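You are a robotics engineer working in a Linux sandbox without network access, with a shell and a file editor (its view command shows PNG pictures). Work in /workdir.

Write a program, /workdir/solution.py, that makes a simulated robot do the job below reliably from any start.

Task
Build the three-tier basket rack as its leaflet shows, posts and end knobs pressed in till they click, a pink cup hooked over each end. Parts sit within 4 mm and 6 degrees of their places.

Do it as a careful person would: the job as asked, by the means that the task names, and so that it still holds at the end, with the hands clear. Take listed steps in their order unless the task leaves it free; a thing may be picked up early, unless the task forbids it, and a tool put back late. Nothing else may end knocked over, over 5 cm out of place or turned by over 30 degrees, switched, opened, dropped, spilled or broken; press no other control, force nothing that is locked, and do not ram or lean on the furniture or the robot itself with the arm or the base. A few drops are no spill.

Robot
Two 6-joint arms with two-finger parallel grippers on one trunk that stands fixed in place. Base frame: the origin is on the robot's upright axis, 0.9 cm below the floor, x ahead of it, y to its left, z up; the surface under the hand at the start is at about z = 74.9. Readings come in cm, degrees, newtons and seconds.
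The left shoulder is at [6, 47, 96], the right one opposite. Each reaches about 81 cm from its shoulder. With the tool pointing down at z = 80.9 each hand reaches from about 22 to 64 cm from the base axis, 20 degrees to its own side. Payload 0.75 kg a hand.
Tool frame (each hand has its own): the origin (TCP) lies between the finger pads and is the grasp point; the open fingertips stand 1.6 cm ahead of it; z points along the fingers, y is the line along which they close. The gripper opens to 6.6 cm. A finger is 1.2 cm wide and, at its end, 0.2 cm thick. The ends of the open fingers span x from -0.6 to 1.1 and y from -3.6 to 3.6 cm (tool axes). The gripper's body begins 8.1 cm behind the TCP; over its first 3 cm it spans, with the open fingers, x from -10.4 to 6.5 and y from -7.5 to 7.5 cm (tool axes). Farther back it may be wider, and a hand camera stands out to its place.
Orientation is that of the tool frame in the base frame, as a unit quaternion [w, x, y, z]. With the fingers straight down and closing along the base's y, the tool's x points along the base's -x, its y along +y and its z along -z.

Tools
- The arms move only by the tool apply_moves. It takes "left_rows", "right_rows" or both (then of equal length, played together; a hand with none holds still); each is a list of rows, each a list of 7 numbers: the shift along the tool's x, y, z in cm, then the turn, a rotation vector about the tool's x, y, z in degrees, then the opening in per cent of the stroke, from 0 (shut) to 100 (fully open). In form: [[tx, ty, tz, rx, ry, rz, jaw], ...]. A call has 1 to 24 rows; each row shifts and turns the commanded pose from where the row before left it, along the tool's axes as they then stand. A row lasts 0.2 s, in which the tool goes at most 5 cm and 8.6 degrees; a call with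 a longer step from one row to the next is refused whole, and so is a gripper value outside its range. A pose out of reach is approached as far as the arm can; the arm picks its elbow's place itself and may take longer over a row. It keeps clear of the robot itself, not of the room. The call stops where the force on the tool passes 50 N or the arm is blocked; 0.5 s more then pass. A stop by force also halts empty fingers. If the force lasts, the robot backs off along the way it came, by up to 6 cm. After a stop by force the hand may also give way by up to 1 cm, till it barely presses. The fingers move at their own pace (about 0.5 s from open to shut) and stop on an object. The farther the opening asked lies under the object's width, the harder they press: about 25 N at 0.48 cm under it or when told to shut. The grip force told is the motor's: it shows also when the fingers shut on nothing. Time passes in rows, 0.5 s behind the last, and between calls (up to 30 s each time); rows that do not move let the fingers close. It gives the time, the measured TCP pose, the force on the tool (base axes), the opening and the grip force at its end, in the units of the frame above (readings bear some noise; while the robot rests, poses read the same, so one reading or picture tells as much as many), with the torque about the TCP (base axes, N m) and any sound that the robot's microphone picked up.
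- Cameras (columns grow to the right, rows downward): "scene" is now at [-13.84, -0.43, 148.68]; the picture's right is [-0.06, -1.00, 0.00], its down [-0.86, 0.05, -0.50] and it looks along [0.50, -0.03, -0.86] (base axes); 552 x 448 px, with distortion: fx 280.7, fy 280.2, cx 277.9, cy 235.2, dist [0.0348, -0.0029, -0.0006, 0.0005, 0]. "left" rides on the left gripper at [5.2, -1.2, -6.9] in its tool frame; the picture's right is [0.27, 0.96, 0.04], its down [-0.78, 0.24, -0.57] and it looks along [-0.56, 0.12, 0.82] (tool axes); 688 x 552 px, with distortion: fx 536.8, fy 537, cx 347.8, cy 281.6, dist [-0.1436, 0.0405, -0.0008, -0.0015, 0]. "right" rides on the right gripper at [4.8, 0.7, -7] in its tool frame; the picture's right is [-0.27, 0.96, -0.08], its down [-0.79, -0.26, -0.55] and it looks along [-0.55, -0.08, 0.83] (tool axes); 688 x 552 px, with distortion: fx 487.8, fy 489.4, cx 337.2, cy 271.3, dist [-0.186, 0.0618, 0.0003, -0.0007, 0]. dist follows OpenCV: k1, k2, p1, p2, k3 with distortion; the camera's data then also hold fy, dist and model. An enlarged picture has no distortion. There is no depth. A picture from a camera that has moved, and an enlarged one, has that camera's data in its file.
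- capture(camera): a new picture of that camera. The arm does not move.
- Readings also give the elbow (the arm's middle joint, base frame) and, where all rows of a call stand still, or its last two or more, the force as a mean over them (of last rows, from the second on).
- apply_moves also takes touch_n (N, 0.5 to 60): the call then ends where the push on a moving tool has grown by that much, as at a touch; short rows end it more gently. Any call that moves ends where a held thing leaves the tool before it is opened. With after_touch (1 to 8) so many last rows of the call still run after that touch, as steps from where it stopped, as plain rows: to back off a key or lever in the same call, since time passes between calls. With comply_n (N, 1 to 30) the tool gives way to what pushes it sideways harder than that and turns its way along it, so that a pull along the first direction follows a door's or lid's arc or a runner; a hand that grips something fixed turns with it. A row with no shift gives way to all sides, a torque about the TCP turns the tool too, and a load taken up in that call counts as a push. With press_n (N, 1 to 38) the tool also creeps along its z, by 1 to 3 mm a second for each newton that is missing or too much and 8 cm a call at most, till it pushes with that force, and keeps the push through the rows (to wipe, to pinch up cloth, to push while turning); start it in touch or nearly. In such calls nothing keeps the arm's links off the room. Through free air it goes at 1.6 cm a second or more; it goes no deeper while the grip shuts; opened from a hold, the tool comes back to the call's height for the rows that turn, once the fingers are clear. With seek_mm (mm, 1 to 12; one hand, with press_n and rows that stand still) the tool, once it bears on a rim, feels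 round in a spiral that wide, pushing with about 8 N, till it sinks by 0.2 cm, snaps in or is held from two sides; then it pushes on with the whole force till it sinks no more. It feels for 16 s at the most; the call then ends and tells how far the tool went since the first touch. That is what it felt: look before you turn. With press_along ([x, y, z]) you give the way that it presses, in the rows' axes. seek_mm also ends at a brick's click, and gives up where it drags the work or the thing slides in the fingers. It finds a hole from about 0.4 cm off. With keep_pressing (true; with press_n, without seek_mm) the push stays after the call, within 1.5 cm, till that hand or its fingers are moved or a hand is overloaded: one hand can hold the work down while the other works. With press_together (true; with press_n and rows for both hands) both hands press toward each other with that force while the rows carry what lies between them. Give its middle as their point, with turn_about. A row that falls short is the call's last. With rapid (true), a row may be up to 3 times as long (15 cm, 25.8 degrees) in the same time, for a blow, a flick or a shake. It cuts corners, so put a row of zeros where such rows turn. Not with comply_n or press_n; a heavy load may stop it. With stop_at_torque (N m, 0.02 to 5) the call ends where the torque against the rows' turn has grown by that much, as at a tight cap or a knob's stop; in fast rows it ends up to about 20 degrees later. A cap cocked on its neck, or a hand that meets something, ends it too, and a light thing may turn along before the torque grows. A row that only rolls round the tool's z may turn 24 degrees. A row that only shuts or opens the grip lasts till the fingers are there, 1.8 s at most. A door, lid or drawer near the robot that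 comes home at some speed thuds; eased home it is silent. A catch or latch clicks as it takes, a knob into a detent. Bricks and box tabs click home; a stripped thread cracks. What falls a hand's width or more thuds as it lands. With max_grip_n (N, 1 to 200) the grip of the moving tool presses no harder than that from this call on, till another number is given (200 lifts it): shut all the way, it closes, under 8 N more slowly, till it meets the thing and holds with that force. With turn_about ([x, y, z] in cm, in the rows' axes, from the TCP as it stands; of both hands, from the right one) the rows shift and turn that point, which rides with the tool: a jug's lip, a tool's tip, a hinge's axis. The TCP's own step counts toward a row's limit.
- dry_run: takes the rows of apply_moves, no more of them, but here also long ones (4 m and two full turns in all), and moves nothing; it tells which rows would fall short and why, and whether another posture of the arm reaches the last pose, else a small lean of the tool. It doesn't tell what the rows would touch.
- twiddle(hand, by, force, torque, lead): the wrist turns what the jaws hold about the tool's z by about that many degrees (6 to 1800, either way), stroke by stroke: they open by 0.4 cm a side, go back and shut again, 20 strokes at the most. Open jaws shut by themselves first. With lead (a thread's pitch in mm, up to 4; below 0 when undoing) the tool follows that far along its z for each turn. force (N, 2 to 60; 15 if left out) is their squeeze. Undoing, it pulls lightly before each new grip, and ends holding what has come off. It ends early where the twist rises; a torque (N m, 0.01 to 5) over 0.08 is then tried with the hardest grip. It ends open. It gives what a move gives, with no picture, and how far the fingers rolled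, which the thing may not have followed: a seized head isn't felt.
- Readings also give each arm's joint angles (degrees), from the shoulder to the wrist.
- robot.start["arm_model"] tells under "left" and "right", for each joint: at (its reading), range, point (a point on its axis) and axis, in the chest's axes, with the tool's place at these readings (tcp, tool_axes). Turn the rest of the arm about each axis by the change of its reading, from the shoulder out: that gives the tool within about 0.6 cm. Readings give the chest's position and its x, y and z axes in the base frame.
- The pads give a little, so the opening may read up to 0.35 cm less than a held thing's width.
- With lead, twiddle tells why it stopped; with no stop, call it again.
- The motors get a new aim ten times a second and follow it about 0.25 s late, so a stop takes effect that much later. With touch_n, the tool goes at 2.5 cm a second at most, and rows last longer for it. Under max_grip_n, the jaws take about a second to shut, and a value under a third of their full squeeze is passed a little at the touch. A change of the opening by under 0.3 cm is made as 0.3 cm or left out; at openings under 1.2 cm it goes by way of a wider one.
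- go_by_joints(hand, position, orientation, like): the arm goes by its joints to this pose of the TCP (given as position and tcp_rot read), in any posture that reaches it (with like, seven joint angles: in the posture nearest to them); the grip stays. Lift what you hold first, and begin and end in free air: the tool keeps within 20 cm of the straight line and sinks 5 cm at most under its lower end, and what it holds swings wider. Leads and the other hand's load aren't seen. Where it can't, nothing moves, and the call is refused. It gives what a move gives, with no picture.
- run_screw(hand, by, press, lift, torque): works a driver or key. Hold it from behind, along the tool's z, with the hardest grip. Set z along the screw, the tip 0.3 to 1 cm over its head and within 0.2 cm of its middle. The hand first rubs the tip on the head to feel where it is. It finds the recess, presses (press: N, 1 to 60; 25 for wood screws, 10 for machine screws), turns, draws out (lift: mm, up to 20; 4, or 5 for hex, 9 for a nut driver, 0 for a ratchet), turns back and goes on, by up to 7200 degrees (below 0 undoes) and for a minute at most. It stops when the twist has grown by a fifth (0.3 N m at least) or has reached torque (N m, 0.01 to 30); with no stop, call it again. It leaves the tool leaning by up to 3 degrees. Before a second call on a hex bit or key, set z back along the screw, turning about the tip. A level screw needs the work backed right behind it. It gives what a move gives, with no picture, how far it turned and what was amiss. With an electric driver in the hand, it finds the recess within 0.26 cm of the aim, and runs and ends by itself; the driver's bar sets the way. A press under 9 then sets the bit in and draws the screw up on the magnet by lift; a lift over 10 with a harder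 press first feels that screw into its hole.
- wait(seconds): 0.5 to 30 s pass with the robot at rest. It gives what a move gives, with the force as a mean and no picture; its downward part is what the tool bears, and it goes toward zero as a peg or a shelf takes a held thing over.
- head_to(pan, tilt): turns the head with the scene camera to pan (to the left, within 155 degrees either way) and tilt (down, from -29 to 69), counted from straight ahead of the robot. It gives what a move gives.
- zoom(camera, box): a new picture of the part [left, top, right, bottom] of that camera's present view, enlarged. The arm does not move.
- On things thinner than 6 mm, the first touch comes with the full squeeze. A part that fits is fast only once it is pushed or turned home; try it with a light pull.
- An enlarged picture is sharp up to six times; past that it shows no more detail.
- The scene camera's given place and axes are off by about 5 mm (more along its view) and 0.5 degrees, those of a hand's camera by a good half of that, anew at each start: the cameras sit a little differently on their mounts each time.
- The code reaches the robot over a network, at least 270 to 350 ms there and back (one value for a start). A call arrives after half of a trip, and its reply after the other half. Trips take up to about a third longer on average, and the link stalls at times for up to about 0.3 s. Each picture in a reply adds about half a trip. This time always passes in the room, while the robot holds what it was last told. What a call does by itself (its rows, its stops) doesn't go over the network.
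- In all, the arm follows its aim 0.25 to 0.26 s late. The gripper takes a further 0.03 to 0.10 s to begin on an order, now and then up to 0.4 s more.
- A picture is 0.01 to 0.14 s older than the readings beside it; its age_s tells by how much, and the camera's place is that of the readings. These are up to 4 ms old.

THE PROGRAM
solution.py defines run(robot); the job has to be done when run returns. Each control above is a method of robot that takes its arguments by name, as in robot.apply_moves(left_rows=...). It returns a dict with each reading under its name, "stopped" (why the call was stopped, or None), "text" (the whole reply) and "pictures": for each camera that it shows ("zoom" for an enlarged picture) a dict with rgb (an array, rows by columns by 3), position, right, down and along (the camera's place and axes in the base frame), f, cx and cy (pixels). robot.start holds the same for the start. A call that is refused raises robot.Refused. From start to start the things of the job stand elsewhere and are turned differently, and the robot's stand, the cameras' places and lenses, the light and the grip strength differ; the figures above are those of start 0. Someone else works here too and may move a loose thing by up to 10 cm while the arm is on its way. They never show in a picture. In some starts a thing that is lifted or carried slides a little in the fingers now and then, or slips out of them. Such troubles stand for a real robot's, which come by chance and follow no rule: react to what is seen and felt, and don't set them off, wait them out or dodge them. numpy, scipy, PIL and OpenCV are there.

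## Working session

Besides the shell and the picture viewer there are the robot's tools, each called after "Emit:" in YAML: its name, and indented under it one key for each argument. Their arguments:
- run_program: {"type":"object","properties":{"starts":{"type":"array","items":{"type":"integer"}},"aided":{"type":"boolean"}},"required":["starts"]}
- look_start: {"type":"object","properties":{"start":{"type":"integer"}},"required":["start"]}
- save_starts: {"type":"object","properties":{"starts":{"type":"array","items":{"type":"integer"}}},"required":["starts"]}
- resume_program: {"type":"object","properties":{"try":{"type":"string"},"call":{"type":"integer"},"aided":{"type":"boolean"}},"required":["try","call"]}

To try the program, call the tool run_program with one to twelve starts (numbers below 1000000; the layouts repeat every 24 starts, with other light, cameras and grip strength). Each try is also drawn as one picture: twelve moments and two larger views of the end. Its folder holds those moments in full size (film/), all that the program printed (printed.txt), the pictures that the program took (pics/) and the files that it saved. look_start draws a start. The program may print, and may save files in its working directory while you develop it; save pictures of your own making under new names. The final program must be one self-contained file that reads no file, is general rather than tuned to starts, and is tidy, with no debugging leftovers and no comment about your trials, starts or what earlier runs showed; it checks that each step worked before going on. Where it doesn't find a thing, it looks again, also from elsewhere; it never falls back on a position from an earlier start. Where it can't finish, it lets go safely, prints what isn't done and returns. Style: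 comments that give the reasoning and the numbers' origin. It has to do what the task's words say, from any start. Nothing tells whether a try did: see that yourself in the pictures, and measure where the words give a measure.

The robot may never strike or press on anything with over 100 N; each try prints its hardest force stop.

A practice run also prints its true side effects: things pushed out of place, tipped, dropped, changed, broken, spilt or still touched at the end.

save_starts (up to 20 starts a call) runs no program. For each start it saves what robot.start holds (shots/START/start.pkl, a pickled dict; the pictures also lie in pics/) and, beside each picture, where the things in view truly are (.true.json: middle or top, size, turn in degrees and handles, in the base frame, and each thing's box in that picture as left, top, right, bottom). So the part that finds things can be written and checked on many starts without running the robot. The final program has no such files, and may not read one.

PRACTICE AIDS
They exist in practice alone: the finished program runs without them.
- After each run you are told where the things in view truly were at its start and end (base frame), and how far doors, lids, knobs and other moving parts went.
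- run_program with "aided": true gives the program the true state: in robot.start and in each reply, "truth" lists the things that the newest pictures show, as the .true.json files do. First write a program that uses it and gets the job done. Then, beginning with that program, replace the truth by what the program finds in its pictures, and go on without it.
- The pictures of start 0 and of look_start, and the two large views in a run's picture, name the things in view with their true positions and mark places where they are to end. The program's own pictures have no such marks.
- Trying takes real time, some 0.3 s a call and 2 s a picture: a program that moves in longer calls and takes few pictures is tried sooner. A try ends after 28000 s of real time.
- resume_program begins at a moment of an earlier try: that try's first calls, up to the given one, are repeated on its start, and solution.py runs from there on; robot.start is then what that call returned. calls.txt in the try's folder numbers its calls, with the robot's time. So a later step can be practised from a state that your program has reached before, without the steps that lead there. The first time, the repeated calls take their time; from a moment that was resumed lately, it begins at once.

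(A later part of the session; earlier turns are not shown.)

```bash
cd /workdir && cat src/50_bench.py
```

```text
# ----------------------------------------------------------------------------
# The bench: what stands on it, and how the arms get about without touching it.
# ----------------------------------------------------------------------------

KIT = {"purple": 1, "green": 1, "blue": 1, "cup": 2, "divider": 4, "long post": 4, "short post": 4, "knob": 4}
MIDDLE = np.array([45, 0, SURFACE])  # of the place of work
MAT = 1.0  # the thickness of the mat that the kit is laid out on
# The robot's own platform and the middle of its front edge, as its cameras show them.
BRINK = np.array([17.5, 0, 83.5])
PLATFORM = Convex(BRINK + corners((-38, 0), (-70, 70), (-20, 0)))


class Bench:
    def __init__(self, link):
        self.link = link
        self.arms = [Arm(link, side) for side in ("left", "right")]
        self.things, self.fences, self.holders = [], [], []
        self.scale, self.table = 1.0, SURFACE - MAT
        self.deck = Thing(Shape("platform", 1.0, [corners((-38, 0), (-70, 70), (-4, 0))], []), pose(BRINK))
        self.head = self.mat = self.mat_edge = self.table_edge = None
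        self.size_flaw, self.calibration = Flaws([0.04]), []
        self.last_seen = dict.fromkeys(KIT, MIDDLE)
        self.misgivings = []  # poses of the tools at which something went wrong
        self.suspects = []  # places where something may have been taken for a part
        self.dice = np.random.default_rng(0)

    @property
    def brink(self):
        return self.deck.T[:3, 3]

    def loose(self, *kinds):
        return [t for t in self.things if t.parent is None and not t.fitted and t.shape.kind in (kinds or KIT)]

    def ground(self, x, y):
        """The height at which a thing would rest: on the table, the mat or a basket's floor."""
        on_mat = self.mat is None or self.mat.distance(np.array([x, y, self.table + MAT / 2])) < 0
        floors = [t.world[2, 3] - Basket.DEPTH * self.scale for t in self.things if isinstance(t.shape, Basket)
                  and (abs(put(inv(t.world), [x, y, t.world[2, 3]]))[:2] < t.shape.sockets[0, :2]).all()]
        return max(floors + [self.table + MAT * on_mat])

    def within_work(self, point):
        """Parts lie on the mat, before it or close beside it; what lies farther out belongs to other work."""
        x, y, _ = put(inv(self.mat_edge), point)
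        ends = put(inv(self.mat_edge), self.mat.points)[:, 1]
        return x < 40 and ends.min() - 14 < y < ends.max() + 11

    def credible(self, thing):
        """Behind the fences, white paper and labels can pass for posts and knobs."""
        fenced = any(fence.distance(thing.middle + 12 * Z) < 0 for fence in self.fences)
        suspect = any(norm(thing.middle - spot) < 3 for spot in self.suspects)
        return self.within_work(thing.middle) and not suspect and not (fenced and thing.shape.tint is None)

    def clashes(self, thing):
        """A socket's rim in bright light can pass for a knob, but no part lies inside another."""
        return any(piece.distance(thing.middle) < 0.1 for other in self.things for piece in other.pieces)

    # --- getting to know the robot and the place

    def prepare(self):
        for arm in self.arms:
            self.find_camera(arm)
        for pan, tilt in ((0, 52), (3, 49), (-3, 55)):
            try:
                return self.measure(Head(self.link, pan, tilt))
            except Setback as setback:
                print(f"Setback: {setback}")
                self.park()
        raise Setback("the place of work cannot be made out")

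    def measure(self, head):
        self.head, self.things, self.calibration = head, [], []
        self.scale, self.table, self.mat = 1.0, SURFACE - MAT, None
        for arm in self.arms:
            arm.flaws = Flaws(FLAW_SPREAD)
        sights = self.find_baskets()
        # Till the small parts are known, the arms stay above the tallest of them.
        self.holders = [Convex(corners((20, 75), (-55, 45), (self.table, self.table + 10)))]
        self.fence_in()
        self.calibrate(sights, 7)
        self.table = self.things[0].T[2, 3] - self.things[0].shape.height - MAT
        picture = head.survey()
        # The calibrated world lies up to 1 cm off the robot's own, so the platform is measured like the rest.
        self.deck.expect(pose(self.find_verge(picture, BRINK, 56)[0, 3] * X + BRINK[2] * Z))
        self.find_mat(picture)
        self.find_table_edge()
        self.take_stock(picture)
        self.fence_in()
        self.look_closer()

    def find_camera(self, arm):
        """Parks the arm, and on the way finds how its camera really sits, from the fingers' outlines."""
        arm.resync()
        for roll in (0, 50, -50):
            pictures = [arm.picture()]
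            for aims in np.array_split(arm.sweep([arm.aim, arm.home @ spun(roll)]), 3):
                arm.play(aims, STROKE)
                pictures.append(arm.picture())
            # The camera's error also changes how far apart the fingers seem, so each is sought by itself.
            left, right = ([Sight(picture, Thing(Fingers(arm.width, [side]), arm.tool.T)) for picture in pictures]
                           for side in (-1, 1))
            arm.camera.T = arm.camera.prior
            locate(left + right, 1.0, tries=20)
            print('mount', arm.side, round(support(left), 2), round(support(right), 2))  # DEV
            if min(support(left), support(right)) > 0.65:
                return arm.camera.expect(arm.camera.T)
        raise Setback(f"the {arm.side} hand's camera does not make out the fingers")

    def find_baskets(self):
        """Gives a sight of each basket, and finds from the first one's size that of the kit, roughly."""
        picture, sights = self.head.overview(), []
        for kind in Basket.COLOURS:
            for factor in (1.0, 0.95, 1.05):
                shape = Basket(kind, self.scale * factor)
                basket, _ = next(self.head.search(picture, shape, lambda: self.things, CELLS, self.ground), (None, 0))
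                if basket:
                    break
            else:
                raise Setback(f"the {kind} basket is nowhere to be seen")
            eye = self.head.view.T[:3, 3]
            # The first basket stands well within the mat, so it tells the cameras what is level.
            lean = 2.0 if self.things else 0.03
            basket.expect(pose(basket.T[:3, 3]) @ spun(heading(basket.T[:3, 0])), [4, 4, 4, lean, lean, 3])
            sights.append(Sight(self.head.zoom([basket]), basket))
            locate(sights[-1:], 2.0)
            if not self.things:
                factor = (eye[2] - SURFACE) / (eye[2] - basket.T[2, 3] + basket.shape.height)
                self.scale = basket.shape.scale * factor
                basket.shape, basket.T[:3, 3] = Basket(kind, self.scale), eye + factor * (basket.T[:3, 3] - eye)
                refine(sights)
                basket.prior[:3, 3] = basket.T[:3, 3]
            print(kind, basket.T[:3, 3], round(sights[-1].support, 2), self.scale)  # DEV
            self.things.append(basket)
        return sights

    def calibrate(self, overhead, views):
        """Fits the errors of the scene camera and the arms to its sights of baskets and to their views of them."""
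        head, baskets = self.head.view, [sight.thing for sight in overhead]
        # The task gives the scene camera's error as about 5 mm, more along its view, and 0.5 degrees.
        head.expect(head.T, [0.5, 0.5, 0.8, 0.5, 0.5, 0.5])
        for sight in overhead:
            self.keep_for_calibration([sight])
        self.fit_errors(50.0)
        for arm in self.arms:
            poses = self.viewpoints(arm, [basket.T[:3, 3] for basket in baskets], (20, 36), 60)
            lacking = views
            for _ in range(min(2 * views, len(poses))):
                # Next comes the pose that the arm is least sure of.
                effects = [arm.flaw_effects(T) / PLAY[:, None] for T in poses]
                self.travel(arm, poses.pop(np.argmax([np.trace(H @ arm.flaws.cov @ H.T) for H in effects])), STROKE)
                picture, effects = arm.picture(), arm.flaw_effects(arm.reading())
                arm.tool.expect(arm.tool.T, effects @ arm.flaws.cov @ effects.T + np.diag(PLAY ** 2))
                sights = [s for s in (Sight(picture, basket, [arm.tool]) for basket in baskets) if s.draw() > 60]
                locate(sights, 2.5)
                print(arm.side, 'cal', gap(arm.tool.prior, arm.tool.T), [round(s.support, 2) for s in sights], round(self.scale, 4))  # DEV
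                sights = [sight for sight in sights if sight.support > 0.7]
                if sum(sight.count for sight in sights) > 150:
                    self.keep_for_calibration(sights, arm)
                    self.fit_errors(1.5)
                    lacking -= 1
                arm.refresh()
                if not lacking:
                    break
            if lacking > views / 3:
                raise Setback(f"the {arm.side} hand's camera does not make out the baskets")
        head.expect(head.T)
        print('calibrated', round(self.scale, 4), [round(float(np.median(abs(s.misses()[0]))), 1) for s in self.calibration])  # DEV
        # The baskets will move; the kept pictures go on showing copies that stay.
        for basket in baskets:
            twin = copy.copy(basket)
            for sight in self.calibration:
                sight.thing = twin if sight.thing is basket else sight.thing
            basket.expect(basket.T)
        self.park()

    def keep_for_calibration(self, sights, arm=None):
        """Hangs a picture on the errors that are sought.

        Pictures cannot tell a larger kit from nearer cameras, but the arms' known
        steps can: so the kit's size enters as a stretch of all the cameras' places.
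        """
        picture = sights[0].picture
        W = picture.world
        stretch = np.r_[(W[:3, 3] - MIDDLE) @ W[:3, :3], 0, 0, 0][:, None]
        if arm is None:
            picture.parent = Flawed(pose(), self.size_flaw, stretch, self.head.view)
        else:
            tool = Frame(pose(), PLAY, Flawed(arm.reading(), arm.flaws, arm.flaw_effects(arm.reading())))
            picture.parent = Flawed(arm.camera.T, self.size_flaw, stretch, tool)
            tool.T = inv(tool.parent.T) @ W @ inv(picture.parent.T)
        self.calibration += sights

    def fit_errors(self, tolerance):
        adjust(self.calibration, tolerance, rounds=2)
        factor = 1 / (1 + self.size_flaw.values[0])
        self.scale *= factor
        self.size_flaw.values[:] = 0
        for sight in self.calibration:
            sight.points = sight.points * factor
        for thing in dict.fromkeys([sight.thing for sight in self.calibration] + self.things):
            thing.shape = shape_of(thing.shape.kind, self.scale)
            thing.T[:3, 3] = MIDDLE + factor * (thing.T[:3, 3] - MIDDLE)
        for each in self.arms:
            each.refresh()

    def find_verge(self, picture, near, length):
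        """The straight edge where the table meets something dark: the mat beyond it, or what lies before it."""
        facing = 0 if near[0] > 28 else 180
        verge = Thing(Verge(length), pose(near) @ spun(facing), [8, 0.01, 0.01, 0.01, 0.01, 8])
        sights = self.sights([picture], [verge])
        for sight in sights:
            sight.slide(8, [verge.T @ spun(yaw) for yaw in np.arange(-9, 9.1, 0.4)])
        adjust(sights, 200.0)
        refine(sights)
        print('verge', verge.T[:3, 3], heading(verge.T[:3, 0]), [(round(s.support, 2), s.count) for s in sights])  # DEV
        if support(sights) < 0.5:
            raise Setback("the edges of the bare table are not to be seen")
        return verge.T @ spun(facing)

    def find_mat(self, picture):
        self.mat_edge = self.find_verge(picture, [39, 0, self.table], 56)
        # Its ends lie where the step from bright to dark gives out.
        ys = np.arange(-60, 60, 0.25)
        before, behind = (picture.colours(picture.pixels(put(self.mat_edge, corners([x], ys, [0])))).mean(1)
                          for x in (-0.7, 0.4))
        dark = ys[ndimage.median_filter(behind < 0.65 * before, 9) & (before > 0.6 * self.head.grey.mean())]
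        run = max(np.split(dark, np.flatnonzero(np.diff(dark) > 9) + 1), key=len)
        print('mat ends', run[0], run[-1])  # DEV
        self.mat = Convex(put(self.mat_edge, corners((0, 36), (run[0], run[-1]), (-1, MAT))))

    def find_table_edge(self):
        """The platform hides the table's front edge from the scene camera, so the hands look for it."""
        # The table reaches at least as far as the scene camera sees it over the platform.
        view = self.head.view
        edges = [pose(view.at_height(view.pixels(self.brink), self.table)[0])]
        for arm in self.arms:
            self.travel(arm, pose([25, 12 * arm.sign, 98], turn(-90 * arm.sign * Z) @ DOWN), STROKE)
            picture = arm.picture()
            uv = picture.pixels(corners(range(23, 33), range(-20, 21), [self.table]))
            arm.grey = np.median(picture.colours(uv[picture.shows(uv) & (uv[:, 1] < 0.3 * picture.size[1])]), axis=0)
            if len(edges) < 2:
                with contextlib.suppress(Setback):
                    edges.append(self.find_verge(picture, [self.brink[0] + 1.5, 0, self.table], 36))
        self.table_edge = edges[-1]

    def fence_in(self):
        """Fences keep the arms off all that is not of the kit: the leaflet, and whatever stands around."""
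        z = self.table
        outlines = [put(t.world, t.shape.points) for t in self.things if t.shape.tint is not None or t.sunk]
        leftmost = max(outlines[:3], key=lambda points: points[:, 1].mean())
        low, high = np.vstack(outlines).min(0), np.vstack(outlines).max(0)
        back, middle = leftmost[:, 0].max() + 0.5, leftmost[:, 1].mean()
        self.fences = [Convex(corners(*ranges)) for ranges in (
            ((0, 130), (-90, 90), (z - 30, z)), ((back, 130), (middle - 30, 90), (z, z + 30)),
            ((high[0] + 4, 130), (-90, 90), (z, z + 26)), ((44, 130), (high[1] + 13, 99), (z, z + 26)),
            ((25, 130), (-99, min(low[1] - 9, -49)), (z, z + 26)), ((0, 130), (-99, min(low[1] - 14, -60)), (z, 150)))]
        self.fences += [Convex(PLATFORM.points + self.brink - BRINK)] + [self.mat] * (self.mat is not None)

    # --- looking

    def screens(self, picture):
        """All that may hide a thing in the picture; first asked for before the arms move on."""
        if picture.robot is None:
            picture.robot = []
            for arm in self.arms:
                limbs = [arm.tool] if arm.camera in picture.chain() else arm.limbs()
                picture.robot += [Thing(limb.shape, limb.world) for limb in limbs]
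        return self.things + picture.robot + [self.deck]

    def sights(self, pictures, things):
        out = [Sight(picture, thing, self.screens(picture)) for picture in pictures for thing in things]
        return [sight for sight in out if sight.draw() >= 10]

    def look_from(self, arm, T):
        self.travel(arm, T, STROKE)
        picture = arm.picture()
        self.screens(picture)
        return picture.detached()

    def viewpoints(self, arm, targets, distances, count):
        """Poses, drawn at random and well clear of things, from which the hand's camera sees a target."""
        view = unit([0.5, 0, 1.2] - arm.camera.T[:3, 3])
        poses = []
        for _ in range(60 * count):
            tip, lean, spin = self.dice.uniform([0, 0, -180], [360, 45, 180])
            R = turn(toward(tip) * lean) @ turn(Z * spin) @ DOWN
            target = targets[self.dice.integers(len(targets))]
            T = pose(target - R @ (arm.camera.T[:3, 3] + view * self.dice.uniform(*distances)), R)
            if (R @ view)[2] < -0.55 and arm.strain(T) < 0.6 and self.clearance(arm, T, STROKE, far=4) >= 4:
                poses.append(T)
                if len(poses) == count:
                    break
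        return poses

    def take_stock(self, picture, kinds=tuple(KIT)):
        """Checks the loose things against a picture, and searches it for those that are missing."""
        known = functools.partial(self.screens, picture)
        for thing in self.loose(*kinds):
            whole, T = Sight(picture, thing).draw(border=-1000), thing.T
            for sight in self.sights([picture], [thing]):
                if len(sight.points) > 0.6 * whole:
                    loosen(thing, 0.5)
                    refine([sight])
                    stain = self.head.stain(picture, thing.shape.kind, shaded=True)
                    if self.head.merit(sight, stain) < 0.72 * fair_merit(thing):
                        self.lose(thing)
                    thing.expect(thing.T if norm(gap(T, thing.T)[:3]) > 0.3 else T)
        # What is plain to see is taken first, so that it is known when a hand goes to look at the rest.
        doubtful, cells = {}, [cell for cell in CELLS if self.within_work([*cell, self.table])]
        for kind in filter(self.missing, kinds):
            offers = self.head.search(picture, shape_of(kind, self.scale), known, cells, self.ground, self.credible)
            offers = (offer for offer in offers if self.credible(offer[0]))
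            for thing, worth in offers:
                sure = 0.65 if kind not in Pegged.LENGTHS else 0.88 if picture.parent is self.head.view else 1.0
                # One corner does not tell which of its walls is the long one.
                cut_off = not picture.shows(picture.pixels(put(thing.T, thing.shape.points))).all()
                if worth < sure or cut_off or not thing.sunk and (thing.shape.tint is None or thing.T[2, 2] < 0.9):
                    doubtful[kind] = itertools.chain([(thing, worth)], offers)
                    break
                self.admit(thing)
                if not self.missing(kind):
                    break
        if picture.parent is self.head.view:
            self.map_holders(picture)
        for kind, offers in doubtful.items():
            for thing, _ in itertools.islice(offers, self.missing(kind) + 2):
                if self.study(thing, picture) and not self.clashes(thing):
                    self.admit(thing)
                if not self.missing(kind):
                    break

    def missing(self, kind):
        return KIT[kind] - sum(thing.shape.kind == kind for thing in self.things)

    def admit(self, thing):
        # A divider looks much the same either way up.
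        thing.expect(thing.T @ pose(R=turn(180 * X * (isinstance(thing.shape, Divider) and thing.T[2, 2] < 0))))
        self.things.append(thing)
        self.last_seen[thing.shape.kind] = thing.middle

    def lose(self, thing):
        print('   lost', thing.shape.kind, thing.middle)  # DEV
        self.things = [other for other in self.things if other is not thing]
        self.last_seen[thing.shape.kind] = thing.middle

    def study(self, thing, first):
        """Looks at a doubtful thing from two more sides; tells whether it is there, and finds how it lies."""
        middle, shape, eyes = thing.middle, thing.shape, [first.world[:3, 3]]
        # Parts that are still missing may stand anywhere, as tall as a long post.
        options = [(arm, T) for arm in self.arms for T in self.viewpoints(arm, [middle], (20, 28), 20)
                   if T[2, 3] > self.table + 16]
        pieces = [piece for other in self.things if other is not thing for piece in other.pieces]
        pictures = [first]

        def novelty(option):
            eye = (option[1] @ option[0].camera.T)[:3, 3]
            points = put(thing.T, shape.cloud[::5])
            seen = 1 - hidden(pieces, eye, points + unit(eye - points), 0.3).mean()
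            return seen ** 2 * min(angle(eye - middle, other - middle) for other in eyes)

        for _ in range(2 if options else 0):
            arm, T = max(options, key=novelty)
            options = [option for option in options if option[0] is arm]
            picture = self.look_from(arm, T)
            # Far from where they were calibrated, the cameras disagree by a millimetre or two.
            picture.expect(picture.T, [0.1, 0.1, 0.1, 0.01, 0.01, 0.01])
            pictures.append(picture)
            eyes.append(picture.T[:3, 3])
        sights = [Sight(picture, thing, self.screens(picture)) for picture in pictures]
        # One outline tells neither which end is which, nor whether the thing lies on another.
        turns = [thing.T[:3, :3]] + [thing.T[:3, :3] @ turn(180 * X)] * (isinstance(shape, Pegged) and not thing.sunk)
        if shape.kind == "knob" and not thing.sunk:
            turns += [np.eye(3)] + [T[:3, :3] for T in stances(shape)[1][1][::2]]
        best = (-1.0, thing.T)
        for nearer in (0, 1.8, -1.2, 3.6):
            for R in turns:
                thing.expect(pose(middle + nearer * unit(eyes[0] - middle) - R @ shape.middle, R))
                loosen(thing, 0.7)
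                locate(sights, 1.5, tries=2)
                # From above a knob looks the same either way up, but the wrong way it would float.
                afloat = abs(put(thing.T, shape.points)[:, 2].min() - self.ground(*thing.middle[:2]))
                best = max(best, (support(sights) - 0.15 * min(afloat, 0.6), thing.T), key=lambda fit: fit[0])
            if best[0] > 0.72:
                break
        thing.expect(best[1])
        refine(sights)
        print('studied', thing.middle, round(angle(thing.T[:3, 2], Z)), round(heading(thing.T[:3, 2])), round(support(sights), 2), nearer, [round(s.support, 2) for s in sights])  # DEV
        return support(sights) > 0.68 and len(pictures) > 1 and not mistaken(thing, sights)

    def look_around(self):
        """Takes stock with the scene camera, and searches with the hands' cameras for what that does not show."""
        self.park()
        self.take_stock(self.head.survey())
        self.look_closer()
        self.suspects = []

    def look_closer(self):
        spots = list(corners((29, 45, 60), (-36, -18, 0, 16, 32), [self.table + MAT]))
        spots += [np.array([*self.last_seen[kind][:2], self.table + MAT]) for kind in filter(self.missing, KIT)]
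        while spots and any(map(self.missing, KIT)):
            kinds = list(filter(self.missing, KIT))
            spot = spots.pop(np.argmin(norm(spots - self.last_seen[kinds[0]], axis=1)))
            arm = self.arms[int(spot[1] < 0)]
            poses = self.viewpoints(arm, [spot], (30, 44), 25)
            if poses:
                steepest = max(poses, key=lambda T: unit((T @ arm.camera.T)[:3, 3] - spot)[2])
                self.take_stock(self.look_from(arm, steepest), kinds)

    def map_holders(self, picture):
        """A holder stands where wood is seen both at the height of its top and, unless hidden, at its foot."""
        wood = self.head.stain(picture, "wood")
        xs, ys = np.arange(30, 66, 0.2), np.arange(-50, 42, 0.2)
        top, foot = (corners(xs, ys, [self.table + MAT + z]) for z in (1.6 * self.scale, 0.3))
        covered = ndimage.binary_dilation(wood | silhouette(picture, self.things), iterations=2)
        seen = [ndimage.map_coordinates(mask, picture.pixels(points).T[::-1], order=0).reshape(len(xs), -1)
                for mask, points in ((wood, top), (covered, foot))]
        mask = ndimage.binary_closing(ndimage.binary_opening(seen[0] & seen[1]), np.ones((3, 3)), iterations=5)
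        self.holders = [Patch(top.reshape(len(xs), -1, 3), mask)] if mask.any() else []

    # --- getting about

    def room(self, balls, ignore=(), far=3.0, more=()):
        """The least distance of balls (x, y, z, radius) from all things and some more, up to far."""
        groups = [(balls, self.fences + self.holders)]
        for thing in [*self.things, *more]:
            if thing not in ignore:
                near = balls[norm(balls[:, :3] - thing.middle, axis=1) - balls[:, 3] < thing.shape.radius + far]
                groups += [(near, thing.bulk)] if len(near) else []
        for near, pieces in groups:
            for piece in pieces:
                nearer = near[norm(near[:, :3] - piece.centre, axis=1) - near[:, 3] < piece.radius + far]
                if len(nearer):
                    far = min(far, (piece.distance(nearer[:, :3]) - nearer[:, 3]).min())
                    if far < -1:
                        return far
        return far

    def clearance(self, arm, T, width, ignore=(), far=3.0, loaded=False):
        """The room around the arm at tool pose T, with what it holds if loaded."""
        balls = arm.balls(T, width)
        if loaded and arm.held:
            balls = np.vstack([balls, np.pad(put(T @ arm.held.T, arm.held.shape.cloud), ((0, 0), (0, 1)))])
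        limbs = [limb for other in self.arms if other is not arm and other.held for limb in other.limbs()]
        return self.room(balls, [arm.held, *ignore], far, limbs)

    def route(self, arm, goal, width):
        """Aims that lead to the goal 4 cm clear of things, but for where the way begins and ends."""
        room_at = functools.partial(self.clearance, arm, width=width, far=4, loaded=True)
        ends = [(T, room_at(T)) for T in (arm.tool.T, goal)]
        least = min(0.1, ends[0][1] - 0.4)

        def climb(reading, level, back):
            """Readings up to a level, drawn toward the robot by back or as far as that needs, with a halt there."""
            out, rise = [], level - reading[2, 3]
            for height in np.linspace(0, rise, int(rise / 3.9) + 2)[1:]:
                q = np.clip(arm.joints(pose([-min(height, back), 0, height]) @ reading), JOINT_LOW, JOINT_HIGH)
                fold = max(0, 46 - q[2])
                out.append(arm.links(q + [0, -fold / 2, fold, 0, -fold / 2, 0])[0])
            return out + out[-1:]

        def needed(T):
            return min([3.9] + [room - np.clip(room / 2, 0.2, 0.7) + 0.4 * max(0, norm((T - end)[:2, 3]) - 2)
                                for end, room in ends])

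        last, best = arm.reading_for(goal), (-2.5, None, None)
        levels = [max(arm.aim[2, 3], last[2, 3]) + more for more in (0, 4, 8, 12, 17, 23, 30)]
        for back, level in [(0, 0), *itertools.product((0, 3), levels)]:
            stops = climb(arm.aim, level, back) + climb(last, level, 0)[::-1] if level else []
            aims, rooms, spare = arm.sweep([arm.aim, *stops, last]), [ends[0][1]], 0.0
            for T in arm.trail(aims):
                rooms.append(room_at(T))
                spare = min(spare, rooms[-1] - needed(T)) if rooms[-1] > least else -np.inf
                if spare <= best[0]:
                    break
            else:
                best = (spare, aims, rooms)
            if spare >= 0:
                break
        spare, aims, rooms = best
        if spare < -0.6: print('   tight route', round(spare, 2), [round(r, 2) for _, r in ends])  # DEV
        if aims is None:
            raise Setback(f"there is no clear way for the {arm.side} arm")
        # Within 2 cm of things the arm goes at a third of its pace.
        return [aim for k, (a, b) in enumerate(zip([arm.aim] + aims, aims))
                for aim in (between(a, b, 1.4) if min(rooms[k:k + 2]) < 2 else [b])]

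    def travel(self, arm, goal, opening=None):
        """One arm works at a time; the other waits at home, unless it holds something out."""
        if goal is not arm.home:
            self.park(but=arm)
        arm.resync()
        arm.play(self.route(arm, goal, max(arm.width, opening or 0)), opening)

    def park(self, but=None):
        for arm in self.arms:
            if not (arm is but or arm.at_home or arm.held):
                self.travel(arm, arm.home)

    def best_pose(self, arm, poses, width, ignore=(), bound=np.inf, lift=5.0, taking=None):
        """The cheapest of the tool's poses, by the arm's ease and the room around it, and its cost."""
        costs = []
        for T in poses:
            cost = arm.strain(T) if T[2, 3] - 9 * T[2, 2] > self.table + 4 else np.inf
            if cost < bound:
                q = arm.joints(T)
                cost = max(cost, arm.strain(raised(T, lift))) + (q[3] / 160) ** 2 + (q[5] / 400) ** 2
                cost += sum(0.5 for bad in self.misgivings if abs((T - bad)[:3] * [1, 1, 1, 0.12]).max() < 0.4)
            costs.append(cost)
        best = (bound, None)
        for k in np.argsort(costs):
            if costs[k] >= best[0]:
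                break
            room = self.clearance(arm, poses[k], width, ignore, far=1.0)
            if taking and room > 0.05:
                # On their way in the fingertips may pass close over a holder, but must not catch on it.
                room = min(room, 2 * self.clearance(arm, poses[k], taking.shape.girth, [taking], far=0.5),
                           *(self.clearance(arm, pose(height * way_out(poses[k])) @ poses[k], width, [taking], 1.0)
                             for height in (1.5, 3, 5)))
            if room < 0.05:
                continue
            # The robot keeps its hand 6 mm off the platform, going by its uncorrected readings.
            balls = arm.balls(raised(arm.reading_for(poses[k]), -1), width)
            room = min(room, (PLATFORM.distance(balls[:, :3]) - balls[:, 3]).min() - 0.6)
            cost = costs[k] + (1 - room) ** 4
            if room > 0.05 and cost < best[0]:
                # Beyond the fingers the hand's shape is known less well, and it sways more.
                body = self.room(arm.balls(poses[k], width)[len(arm.finger_cloud):], [arm.held, *ignore], 2.5)
                cost += (1 - body / 2.5) ** 2
                best = min(best, (cost, poses[k]), key=lambda pair: pair[0])
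        return best
```

```bash
cd /workdir && cat src/60_handling.py
```

```text
# ----------------------------------------------------------------------------
# Handling: taking a part, setting it into a seat, and pressing it home.
# ----------------------------------------------------------------------------

Plan = collections.namedtuple("Plan", "cost arm pick slant opening seat", defaults=[None] * 5)
NO_PLAN = Plan(6.0)
FREE_FORCE = 7.0  # what the joints' friction reads as, at most, while a hand goes down through free air


class Seat(Frame):
    """Where a part is to go, within the basket that carries it or in the world.

    entry is the height over the seat at which the part first meets it, and
    aside how far the part keeps off sideways (in the seat's axes) till then.
    """

    def __init__(self, T, parent=None, entry=0.0, aside=(0, 0, 0), cost=0.0):
        super().__init__(T, parent=parent)
        self.entry, self.aside, self.cost = entry, aside, cost


def likes(shape, T):
    """All poses in which the shape looks as it does in T."""
    return [T @ spun(degrees) for degrees in shape.turns]


def nearest_like(shape, T, near):
    if isinstance(shape, Pegged):
        return pose(T[:3, 3], swing(near[:3, 2], T[:3, 2]) @ near[:3, :3])
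    return min(likes(shape, T), key=lambda like: norm(gap(near, like)[3:]))


def depth_in(part, T):
    """How far the tool has to go out from T for the fingertips to be 6 mm clear of the part."""
    return ((put(part.world, part.shape.points) - T[:3, 3]) @ way_out(T)).max() + 2.2


def hooked(part, seat):
    """Whether the part is a cup that hangs on the seat's wall. Lifting it would pull the basket off its posts."""
    across, along, height = abs(gap(seat.world, part.world)[:3])
    return isinstance(part.shape, Cup) and seat.entry > 0 and across < 0.45 and along < 4 and height < 0.9


class Handler:
    def __init__(self, bench):
        self.bench, self.link = bench, bench.link

    def takings(self, part, bound):
        """Ways to take a part, each with its grip, that cost less than what bound() tells at the time."""
        bench, shape = self.bench, part.shape
        # A slant lets the arm reach a few centimetres farther; it is the last resort.
        ways = [(cost + 1.2 * bool(degrees) + abs(degrees) / 30, grip, degrees)
                for cost, grip in shape.grips() for degrees in shape.slants]
        for grip_cost, grip, degrees in sorted(ways, key=lambda way: way[0]):
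            for arm in (arm for arm in bench.arms if grip_cost < bound() and not arm.held):
                slant = pose(0.4 * Z, turn(degrees * X)) @ pose(-0.4 * Z)
                picks = [T @ grip @ slant for T in likes(shape, part.world)]
                best = Plan(bound())
                for spare in (2.0, 1.3, 0.8):
                    cost, pick = bench.best_pose(arm, picks, shape.girth + spare, bound=best.cost - grip_cost - 0.01,
                                                 taking=part)
                    if pick is not None:
                        best = Plan(grip_cost + cost, arm, pick, slant, shape.girth + spare)
                if best.arm:
                    yield best, grip

    def plans(self, part, seats):
        """For each seat, the easiest arm and grip that take the part and bring it there."""
        best = [NO_PLAN] * len(seats)
        # A way that is much harder than the easiest is as good as none.
        for taking, grip in self.takings(part, lambda: min(max(p.cost for p in best), min(p.cost for p in best) + 2)):
            for k, seat in enumerate(seats):
                spent = taking.cost + seat.cost
                cost, place = self.place_pose(taking.arm, part, grip, seat, best[k].cost - spent)
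                if place is not None:
                    best[k] = taking._replace(cost=spent + cost, seat=seat)
        return best

    def plan(self, part, seats):
        return min(self.plans(part, seats), key=lambda plan: plan.cost) if seats else NO_PLAN

    def place_pose(self, arm, part, grip, seat, bound=np.inf):
        poses = [T @ grip for T in likes(part.shape, seat.world)] if bound > 0 else []
        return self.bench.best_pose(arm, poses, part.shape.girth + 0.9, [part], bound, seat.entry + 2)

    # --- looking

    def look(self, arm, *things):
        return [arm.picture(), self.bench.head.zoom([thing for thing in things if thing])]

    def follow_held(self, pictures, part):
        """Fits a held part in the fingers; tells whether it is seen there."""
        # The pads centre and square a part across them; along them it may slide and swing.
        M = np.kron(np.eye(2), part.T[:3, :3].T)
        M[:3, 3:] = part.T[:3, :3].T @ np.radians(np.cross(np.eye(3), part.T[:3, 3]).T)
        best, before = (0.55, None), part.T
        downward = unit(-part.parent.T[2, :3] * [1, 0, 1])
        # Views of a divider's edge alone tell nothing about that.
        edge_on = isinstance(part.shape, Divider) and all(
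            abs(unit(put(inv(part.world), picture.world[:3, 3]))[1]) < 0.25 for picture in pictures)
        spread = [0.03, 0.08, 0.03, 1.5, 0.2, 1.5] if edge_on else [0.3, 0.08, 0.3, 1.5, 3, 1.5]
        if isinstance(part.shape, Cup):
            # The hand's camera sees no end of its wall, and its weight does not slide it sideways.
            spread[0] = 0.07
        for slack, slide in ((1, 0), (4, 0), (3, 1.5))[:2 if edge_on else 3]:
            part.expect(pose(slide * downward) @ before, M @ np.diag(np.square(spread) * slack ** 2) @ M.T)
            sights = self.bench.sights(pictures, [part])
            locate(sights, 1 + slack / 2)
            print('   held', gap(part.prior, part.T), [(round(s.support, 2), s.count) for s in sights])  # DEV
            best = max(best, (support(sights) - 0.02 * slack, part.T), key=lambda fit: fit[0])
            if best[0] > 0.72:
                break
        part.expect(before if best[1] is None else best[1])
        return best[1] is not None

    def tell_way_up(self, pictures, divider):
        """A fallen divider's lower edge is told by its cut corners."""
        def match(T):
            divider.expect(T, [0.05, 0.05, 0.05, 0.3, 0.3, 0.3])
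            sights = self.bench.sights(pictures, [divider])
            refine(sights, (2.5, 2.5))
            print('   way up', support(sights))  # DEV
            return support(sights)

        divider.expect(max(divider.T, divider.T @ pose(R=turn(180 * Y)), key=match))

    def follow_rack(self, pictures, top):
        """Fits the rack, which slides a little as it is worked on, by its top basket; tells whether it is seen."""
        if top is None:
            return True
        bench, root = self.bench, top.chain()[-1]
        # Under a held basket the top one lies in the shade, and an arm may hide it; then the posts count too.
        frame = [top] + [t for t in bench.things if t.fitted and t.shape.kind in Pegged.LENGTHS]
        shaded = any(arm.held and isinstance(arm.held.shape, Basket) for arm in bench.arms)
        for things in ([top], frame)[shaded:]:
            root.expect(root.T, [0.3, 0.3, 0.02, 0.03, 0.03, 1.5])
            sights = bench.sights(pictures, things)
            locate(sights, 1.5, enough=0.8)
            print('   rack', gap(root.prior, root.T)[[0, 1, 5]], [(round(s.support, 2), s.count) for s in sights])  # DEV
            seen = support(sights) > 0.6 and sum(sight.count for sight in sights) > 80
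            root.expect(root.T if seen else root.prior)
            if seen:
                break
        return seen

    # --- taking

    def grasp(self, part, plan):
        """Looks at the part again from just above, and shuts the fingers on it."""
        bench, arm, shape = self.bench, plan.arm, part.shape
        print(f'TAKE {part.shape.kind} t={self.link.state["time"]} {arm.side} cost {plan.cost:.2f} open {plan.opening:.1f} tilt {angle(plan.pick[:3, 2], -Z):.0f} slant {angle(plan.slant[:3, 2], Z):.0f}', part.middle, '->', plan.seat and plan.seat.world[:3, 3], arm.joints(plan.pick).round())  # DEV
        grip = inv(part.world) @ plan.pick
        clear = depth_in(part, plan.pick)
        bench.travel(arm, self.over(arm, plan.pick, clear + 5), plan.opening)
        arm.steer(self.over(arm, plan.pick, clear + 1))
        if not (plan.seat and hooked(part, plan.seat) and self.see_released(self.look(arm, part), part, plan.seat)):
            self.look_at_resting(arm, part)
        pick = nearest_like(shape, part.T, plan.pick @ inv(grip)) @ grip
        if bench.clearance(arm, pick, plan.opening) < -0.1:
            raise Setback(f"there is no room to take the {shape.kind} as it lies")
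        up = way_out(pick)
        arm.steer(pose((clear - 0.2) * up) @ pick)
        # Each step sideways also lets the arm sink a little, so the last ones aim a shade too high.
        for height in (clear / 2, 0.7, 0.25, 0.08, 0.03):
            if arm.force[2] > FREE_FORCE + 9:
                break
            miss = swing(up, Z) @ (arm.tool.T - pick)[:3, 3]
            if norm(miss[:2]) > (0.15 if miss[2] > -0.05 else 0.3) or miss[2] > 0.15:
                arm.steer(pose(min(height, miss[2]) * up) @ pick)
        print('   at pick', (arm.tool.T - pick)[:3, 3], gap(pick, arm.tool.T)[3:], arm.force)  # DEV
        if norm((arm.tool.T - pick)[:3, 3]) > 0.6:
            raise Setback(f"the fingers do not get round the {shape.kind}")
        if isinstance(shape, FlatDivider):
            self.touch_down(arm, pick)
        arm.play([], 0, rest=3)
        print('   shut', arm.width, round(shape.girth, 2))  # DEV
        if not self.grips_on(arm, shape):
            raise Setback(f"the fingers missed the {shape.kind}")
        part.origin = Seat(part.T, entry=1.5 * part.sunk)
        part.expect(plan.slant @ inv(arm.tool.T) @ part.T)
        part.parent, part.sunk, arm.held = arm.tool, False, part
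        for other in bench.arms:
            if other is not arm and other.held:
                self.let_go(other)

    @staticmethod
    def touch_down(arm, T):
        """A plate of 3 mm is thinner than heights are known, so the fingertips feel for what it lies on."""
        for _ in range(7):
            height = arm.tool.T[2, 3] - T[2, 3]
            arm.steer(raised(T, height - 0.25))
            print('     touch', (arm.tool.T - T)[:3, 3], arm.force)  # DEV
            if arm.tool.T[2, 3] - T[2, 3] > height - 0.12 and arm.force[2] > FREE_FORCE + 6:
                break

    def look_at_resting(self, arm, part):
        bench = self.bench
        mates = [t for t in bench.loose() if t.sunk and part.sunk and type(t.shape) is type(part.shape)
                 and t is not part and norm(t.middle - part.middle) < 18]
        pictures = self.look(arm, part, *mates)
        amiss = []
        for thing in [part] + mates:
            loosen(thing, 0.4)
            sights = bench.sights(pictures, [thing])
            locate(sights, 1.0, tries=6 if thing is part else 2)
            seen = support(sights) > (0.6 if thing is part else 0.75)
            if thing is part: print('   seen', thing.middle - put(thing.prior, thing.shape.middle), gap(thing.prior, thing.T)[3:], [(round(s.support, 2), s.count) for s in sights])  # DEV
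            thing.expect(thing.T if seen else thing.prior)
            if thing is part and not seen or mistaken(thing, sights):
                amiss.append(thing)
        for thing in amiss:
            bench.lose(thing)
        if amiss:
            raise Setback(f"the {amiss[0].shape.kind} is not where it was thought to be")

    @staticmethod
    def grips_on(arm, shape):
        """The pads give by up to 3.5 mm, by less on thin walls."""
        return max(0.25 * shape.girth, shape.girth - 0.45) < arm.width < shape.girth + 0.45

    @staticmethod
    def over(arm, T, height):
        """T drawn out by height, or as far as the arm reaches."""
        while height > 0 and arm.stretch(arm.reading_for(pose(height * way_out(T)) @ T)) > WRIST_REACH:
            height -= 0.5
        return pose(height * way_out(T)) @ T

    def lift(self, arm):
        start, shape = arm.tool.T, arm.held.shape
        arm.steer(raised(start, 2.0), pace=0.4)
        print('   lifted', (arm.tool.T - start)[:3, 3], gap(start, arm.tool.T)[3:], arm.force)  # DEV
        arm.steer(self.over(arm, start, 7.0))
        if not self.grips_on(arm, shape):
            raise Setback(f"the {shape.kind} slipped out of the fingers")

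    # --- placing

    def seat_pose(self, arm, seat, height=0.0, aside=False):
        """The tool's pose with the held part so high over its seat."""
        part = arm.held
        target = nearest_like(part.shape, seat.world @ pose(np.multiply(seat.aside, aside)), part.world)
        return raised(target, height) @ inv(part.T)

    def misfit(self, arm, seat):
        """How far sideways the held part's lowest points lie off their places, and how high it is."""
        part = arm.held
        target = nearest_like(part.shape, seat.world, part.world)
        heights = put(target, part.shape.points)[:, 2]
        feet = part.shape.points[heights < heights.min() + 0.3]
        off = put(part.world, feet) - put(target, feet)
        return norm(off[:, :2], axis=1).max(), off[:, 2].mean(), feet.mean(0)

    def approach(self, arm, seat, height):
        """Steers the held part's foot to a height over the seat; a slight lean is left alone."""
        goal = self.seat_pose(arm, seat, height)
        foot = put(arm.held.T, self.misfit(arm, seat)[2])
        lean = np.clip(gap(goal, arm.tool.T)[3:], -0.25, 0.25)
        arm.steer(goal @ pose(foot, turn(lean)) @ pose(-foot), pace=0.5)

    def bring(self, arm, seat):
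        """Carries the held part to a little over its seat."""
        part = arm.held
        place = self.place_pose(arm, part, inv(part.T), seat)[1]
        if place is None:
            raise Setback(f"the {part.shape.kind} cannot be set in as it is held")
        self.bench.travel(arm, self.over(arm, pose(seat.world[:3, :3] @ seat.aside * 4) @ place, seat.entry + 5))

    def take_aim(self, arm, seat):
        """Looks at the held part and at the rack; if that has gone, it searches for it and comes back."""
        for searched in (False, True):
            pictures = self.look(arm, arm.held, seat.parent)
            if not self.grips_on(arm, arm.held.shape) or not self.follow_held(pictures, arm.held):
                raise Setback(f"the {arm.held.shape.kind} is not seen in the fingers")
            if self.follow_rack(pictures, seat.parent) or searched:
                return
            here = inv(seat.world) @ arm.tool.T
            arm.steer(self.over(arm, arm.tool.T, 4))
            with contextlib.suppress(Setback):
                self.bench.travel(arm, arm.home)
            self.find_rack(seat.parent)
            self.bench.travel(arm, self.over(arm, seat.world @ here, 4))
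            arm.steer(seat.world @ here)

    def show_face(self, arm, seat):
        """Over its slot a divider is edge-on to both cameras, so the wrist rolls it round to see how it is held."""
        bench, hover = self.bench, self.over(arm, self.seat_pose(arm, seat), seat.entry + 5)
        T = bench.best_pose(arm, [hover @ spun(-75), hover @ spun(75)], arm.width, lift=-2)[1]
        if T is not None:
            arm.steer(hover)
            bench.travel(arm, T)
            self.follow_held(self.look(arm, arm.held), arm.held)
            bench.travel(arm, hover)

    def find_rack(self, top):
        """Searches for the rack by its top basket."""
        bench, root = self.bench, top.chain()[-1]
        bench.park()
        if self.follow_rack([bench.head.zoom([top])], top):
            return
        foot = top.world[2, 3] - top.shape.height
        found, _ = next(bench.head.search(bench.head.overview(), top.shape, list, CELLS, lambda *_: foot), (None, 0))
        if not found:
            raise Setback("the rack is not seen")
        T = nearest_like(top.shape, found.T, top.world) @ inv(top.world) @ root.T
        root.expect(pose([*T[:2, 3], root.T[2, 3]]) @ spun(heading(T[:3, 0])))

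    def insert(self, arm, seat):
        """Lowers the held part into its seat; where it lands on a rim, it lifts it and aims anew."""
        part = arm.held
        tolerance = 0.3 if not seat.entry else 0.16 if isinstance(part.shape, (Basket, Cup)) else 0.09
        self.take_aim(arm, seat)
        for attempt in range(6):
            if isinstance(part.shape, Divider):
                self.show_face(arm, seat)
            arm.steer(self.seat_pose(arm, seat, seat.entry + 1.3, aside=True))
            if seat.entry or attempt:
                self.take_aim(arm, seat)
            for step in range(7):
                off, height, _ = self.misfit(arm, seat)
                aimed = off < tolerance and height < seat.entry + 0.65 or height < seat.entry + 0.1
                if step and aimed or arm.force[2] > FREE_FORCE + 6:
                    break
                self.approach(arm, seat, min(seat.entry + (0.4 if step else 0.75), height - 0.06))
            print('   aligned', step, np.round(self.misfit(arm, seat)[:2], 2), round(arm.lead, 2), arm.force)  # DEV
            if self.lower(arm, seat):
                return
            height = max(seat.entry, self.misfit(arm, seat)[1])
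            arm.steer(self.seat_pose(arm, seat, height + 2.3), pace=0.5)
        raise Setback(f"the {part.shape.kind} does not go into its seat")

    def lower(self, arm, seat):
        """Goes down till the part bears on something with a few newtons; tells whether it is in its seat then."""
        # After a step upward the friction has yet to turn round, which is no touch.
        free_lead, free_force = min(arm.lead, 0.8), np.clip(arm.force[2], FREE_FORCE / 2, FREE_FORCE)
        height = self.misfit(arm, seat)[1]
        for _ in range(20):
            inside, aim = height < seat.entry - 0.4, arm.aim
            step = np.clip(height - 0.15, 0.3, 1.0) if inside else 0.45 if seat.entry else 0.35
            self.approach(arm, seat, height - step)
            before, height = height, self.misfit(arm, seat)[1]
            push = arm.force[2] - free_force
            print('     down', np.round(self.misfit(arm, seat)[:2], 2), round(arm.lead - free_lead, 2), round(push, 1), self.link.clicks)  # DEV
            if before - height < step / 2 and (push > 4 or free_lead - arm.lead > 1.8) or push > 16:
                # The hand would lurch down if it let go under load.
                if push > 10:
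                    arm.play(between(arm.aim, aim, 1.0))
                break
            # A seat that guides the part lets it drop the last bit by itself; pushing would only shift the rack.
            if height < (0.27 if seat.entry else -1.0):
                break
        return height < 0.7

    @staticmethod
    def centre(arm, seat):
        """Nothing guides a hooked cup along its wall, so it is slid to the middle."""
        for _ in range(4):
            off, height = gap(seat.world, arm.held.world)[1:3]
            print('   centre', round(off, 2), round(height, 2))  # DEV
            if abs(off) < 0.12:
                break
            arm.steer(pose(max(0.25 - height, 0) * Z - off * seat.world[:3, 1]) @ arm.tool.T, pace=0.4)

    def let_go(self, arm):
        """Opens as far as there is room, and rises clear of the part."""
        bench, start, part = self.bench, arm.tool.T, arm.held
        widths = [part.shape.girth + spare for spare in (2.0, 1.4, 0.9)]
        rooms = [bench.clearance(arm, start, width, far=0.3) for width in widths]
        arm.play([], next(w for w, room in zip(widths, rooms) if room > rooms[-1] - 0.05), rest=3)
        part.expect(part.world)
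        part.parent = arm.held = None
        clear = depth_in(part, start)
        arm.steer(self.over(arm, start, clear), pace=0.7)
        arm.steer(self.over(arm, start, clear + 3))

    def see_released(self, pictures, part, seat=None):
        """Fits a part in the seat that guides it, or else about where it was; tells whether it is seen there."""
        released = part.T
        if seat is None:
            loosen(part, 0.3)
        elif isinstance(part.shape, Cup):
            # It hangs by its weight, leaning by 2 degrees, so one view tells where it is along the wall.
            hanging = pose([-0.08, gap(seat.world, released)[1], -0.08], turn(-2.1 * Y))
            part.expect(seat.world @ hanging, [0.1, 0.5, 0.02, 0.5, 1, 0.5])
        else:
            part.expect(nearest_like(part.shape, seat.world, released), [0.12, 0.12, 0.15, 1, 1, 1])
        sights = self.bench.sights(pictures, [part])
        locate(sights, 1.0)
        print('   seated', bool(seat), gap(nearest_like(part.shape, seat.world, part.world) if seat else released, part.world), [(round(s.support, 2), s.count) for s in sights])  # DEV
        seen = support(sights) > (0.72 if seat else 0.6)
        part.expect(part.T if seen else released)
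        return seen

    def sits(self, pictures, part, seat, limits):
        """Whether the part lies within limits (cm, degrees) of its seat; if it seems not to, other views decide."""
        def within():
            error = gap(nearest_like(part.shape, seat.world, part.world), part.world)
            # The cameras look down and tell heights least well, and no part can lie below its seat.
            return norm([*error[:2], max(error[2] - 0.15, 0)]) <= limits[0] and norm(error[3:]) <= limits[1]

        self.follow_rack(pictures, seat.parent)
        if seat.entry and self.see_released(pictures, part, seat) and (within() or hooked(part, seat)):
            return within()
        if self.see_released(pictures, part) and within():
            return True
        if not self.bench.study(part, pictures[-1]):
            self.bench.lose(part)
            return False
        return within()

    # --- pressing

    def press(self, part):
        """Presses a post or knob in with shut fingertips, harder step by step; tells whether it clicked.

        Fingers that hold it would slide down onto the socket, and might pull it out again.
        """
        bench, top = self.bench, put(part.world, [0, 0, part.shape.points[:, 2].max()])
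        tips = pose([0.5, 0, 1.85])  # where the shut fingers touch
        poses = [pose(top, turn(Z * yaw) @ turn(Y * tilt) @ DOWN) @ inv(tips)
                 for tilt in (0, -10, 10) for yaw in range(0, 360, 15)]
        options = [(*bench.best_pose(arm, some, 0, [part]), extra + 0.2 * arm.at_home, arm)
                   for arm in bench.arms for extra, some in ((0, poses[:24]), (0.4, poses[24:]))]
        _, T, _, arm = min(options, key=lambda option: option[0] + option[2])
        if T is None:
            raise Setback(f"the {part.shape.kind} cannot be reached")
        bench.travel(arm, raised(T, 4), 0)
        clicks = self.link.clicks
        for height in (1.2, 0.5, 0.3, 0.2):
            if norm((arm.tool.T - T)[:2, 3]) > 0.1 or (arm.tool.T - T)[2, 3] > 0.7:
                arm.steer(raised(T, height))
        aim = arm.aim
        print('   PRESS', arm.side, arm.joints(T).round(), (arm.tool.T - T)[:3, 3])  # DEV
        arm.steer(raised(T, -0.3), pace=0.4)
        # Push fits take up to 28 N. The robot stops at 50 N, and friction adds to what it reads.
        for _ in range(14):
            miss = (arm.tool.T - T)[:3, 3]
            if self.link.clicks > clicks or arm.force[2] > 39 or norm(arm.force) > 43 or norm(miss) > 0.8:
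                break
            back = arm.tool.T @ nudge(0.6 * gap(arm.tool.T, T))
            arm.steer(raised(back, arm.tool.T[2, 3] - back[2, 3]), push=4.5)
            print('     press', (arm.tool.T - T)[:3, 3], round(arm.lead, 2), arm.force, self.link.clicks)  # DEV
        arm.play(between(arm.aim, aim, 1.0))
        arm.steer(raised(T, 4))
        if self.link.clicks <= clicks:
            bench.misgivings.append(T)
        return self.link.clicks > clicks
```

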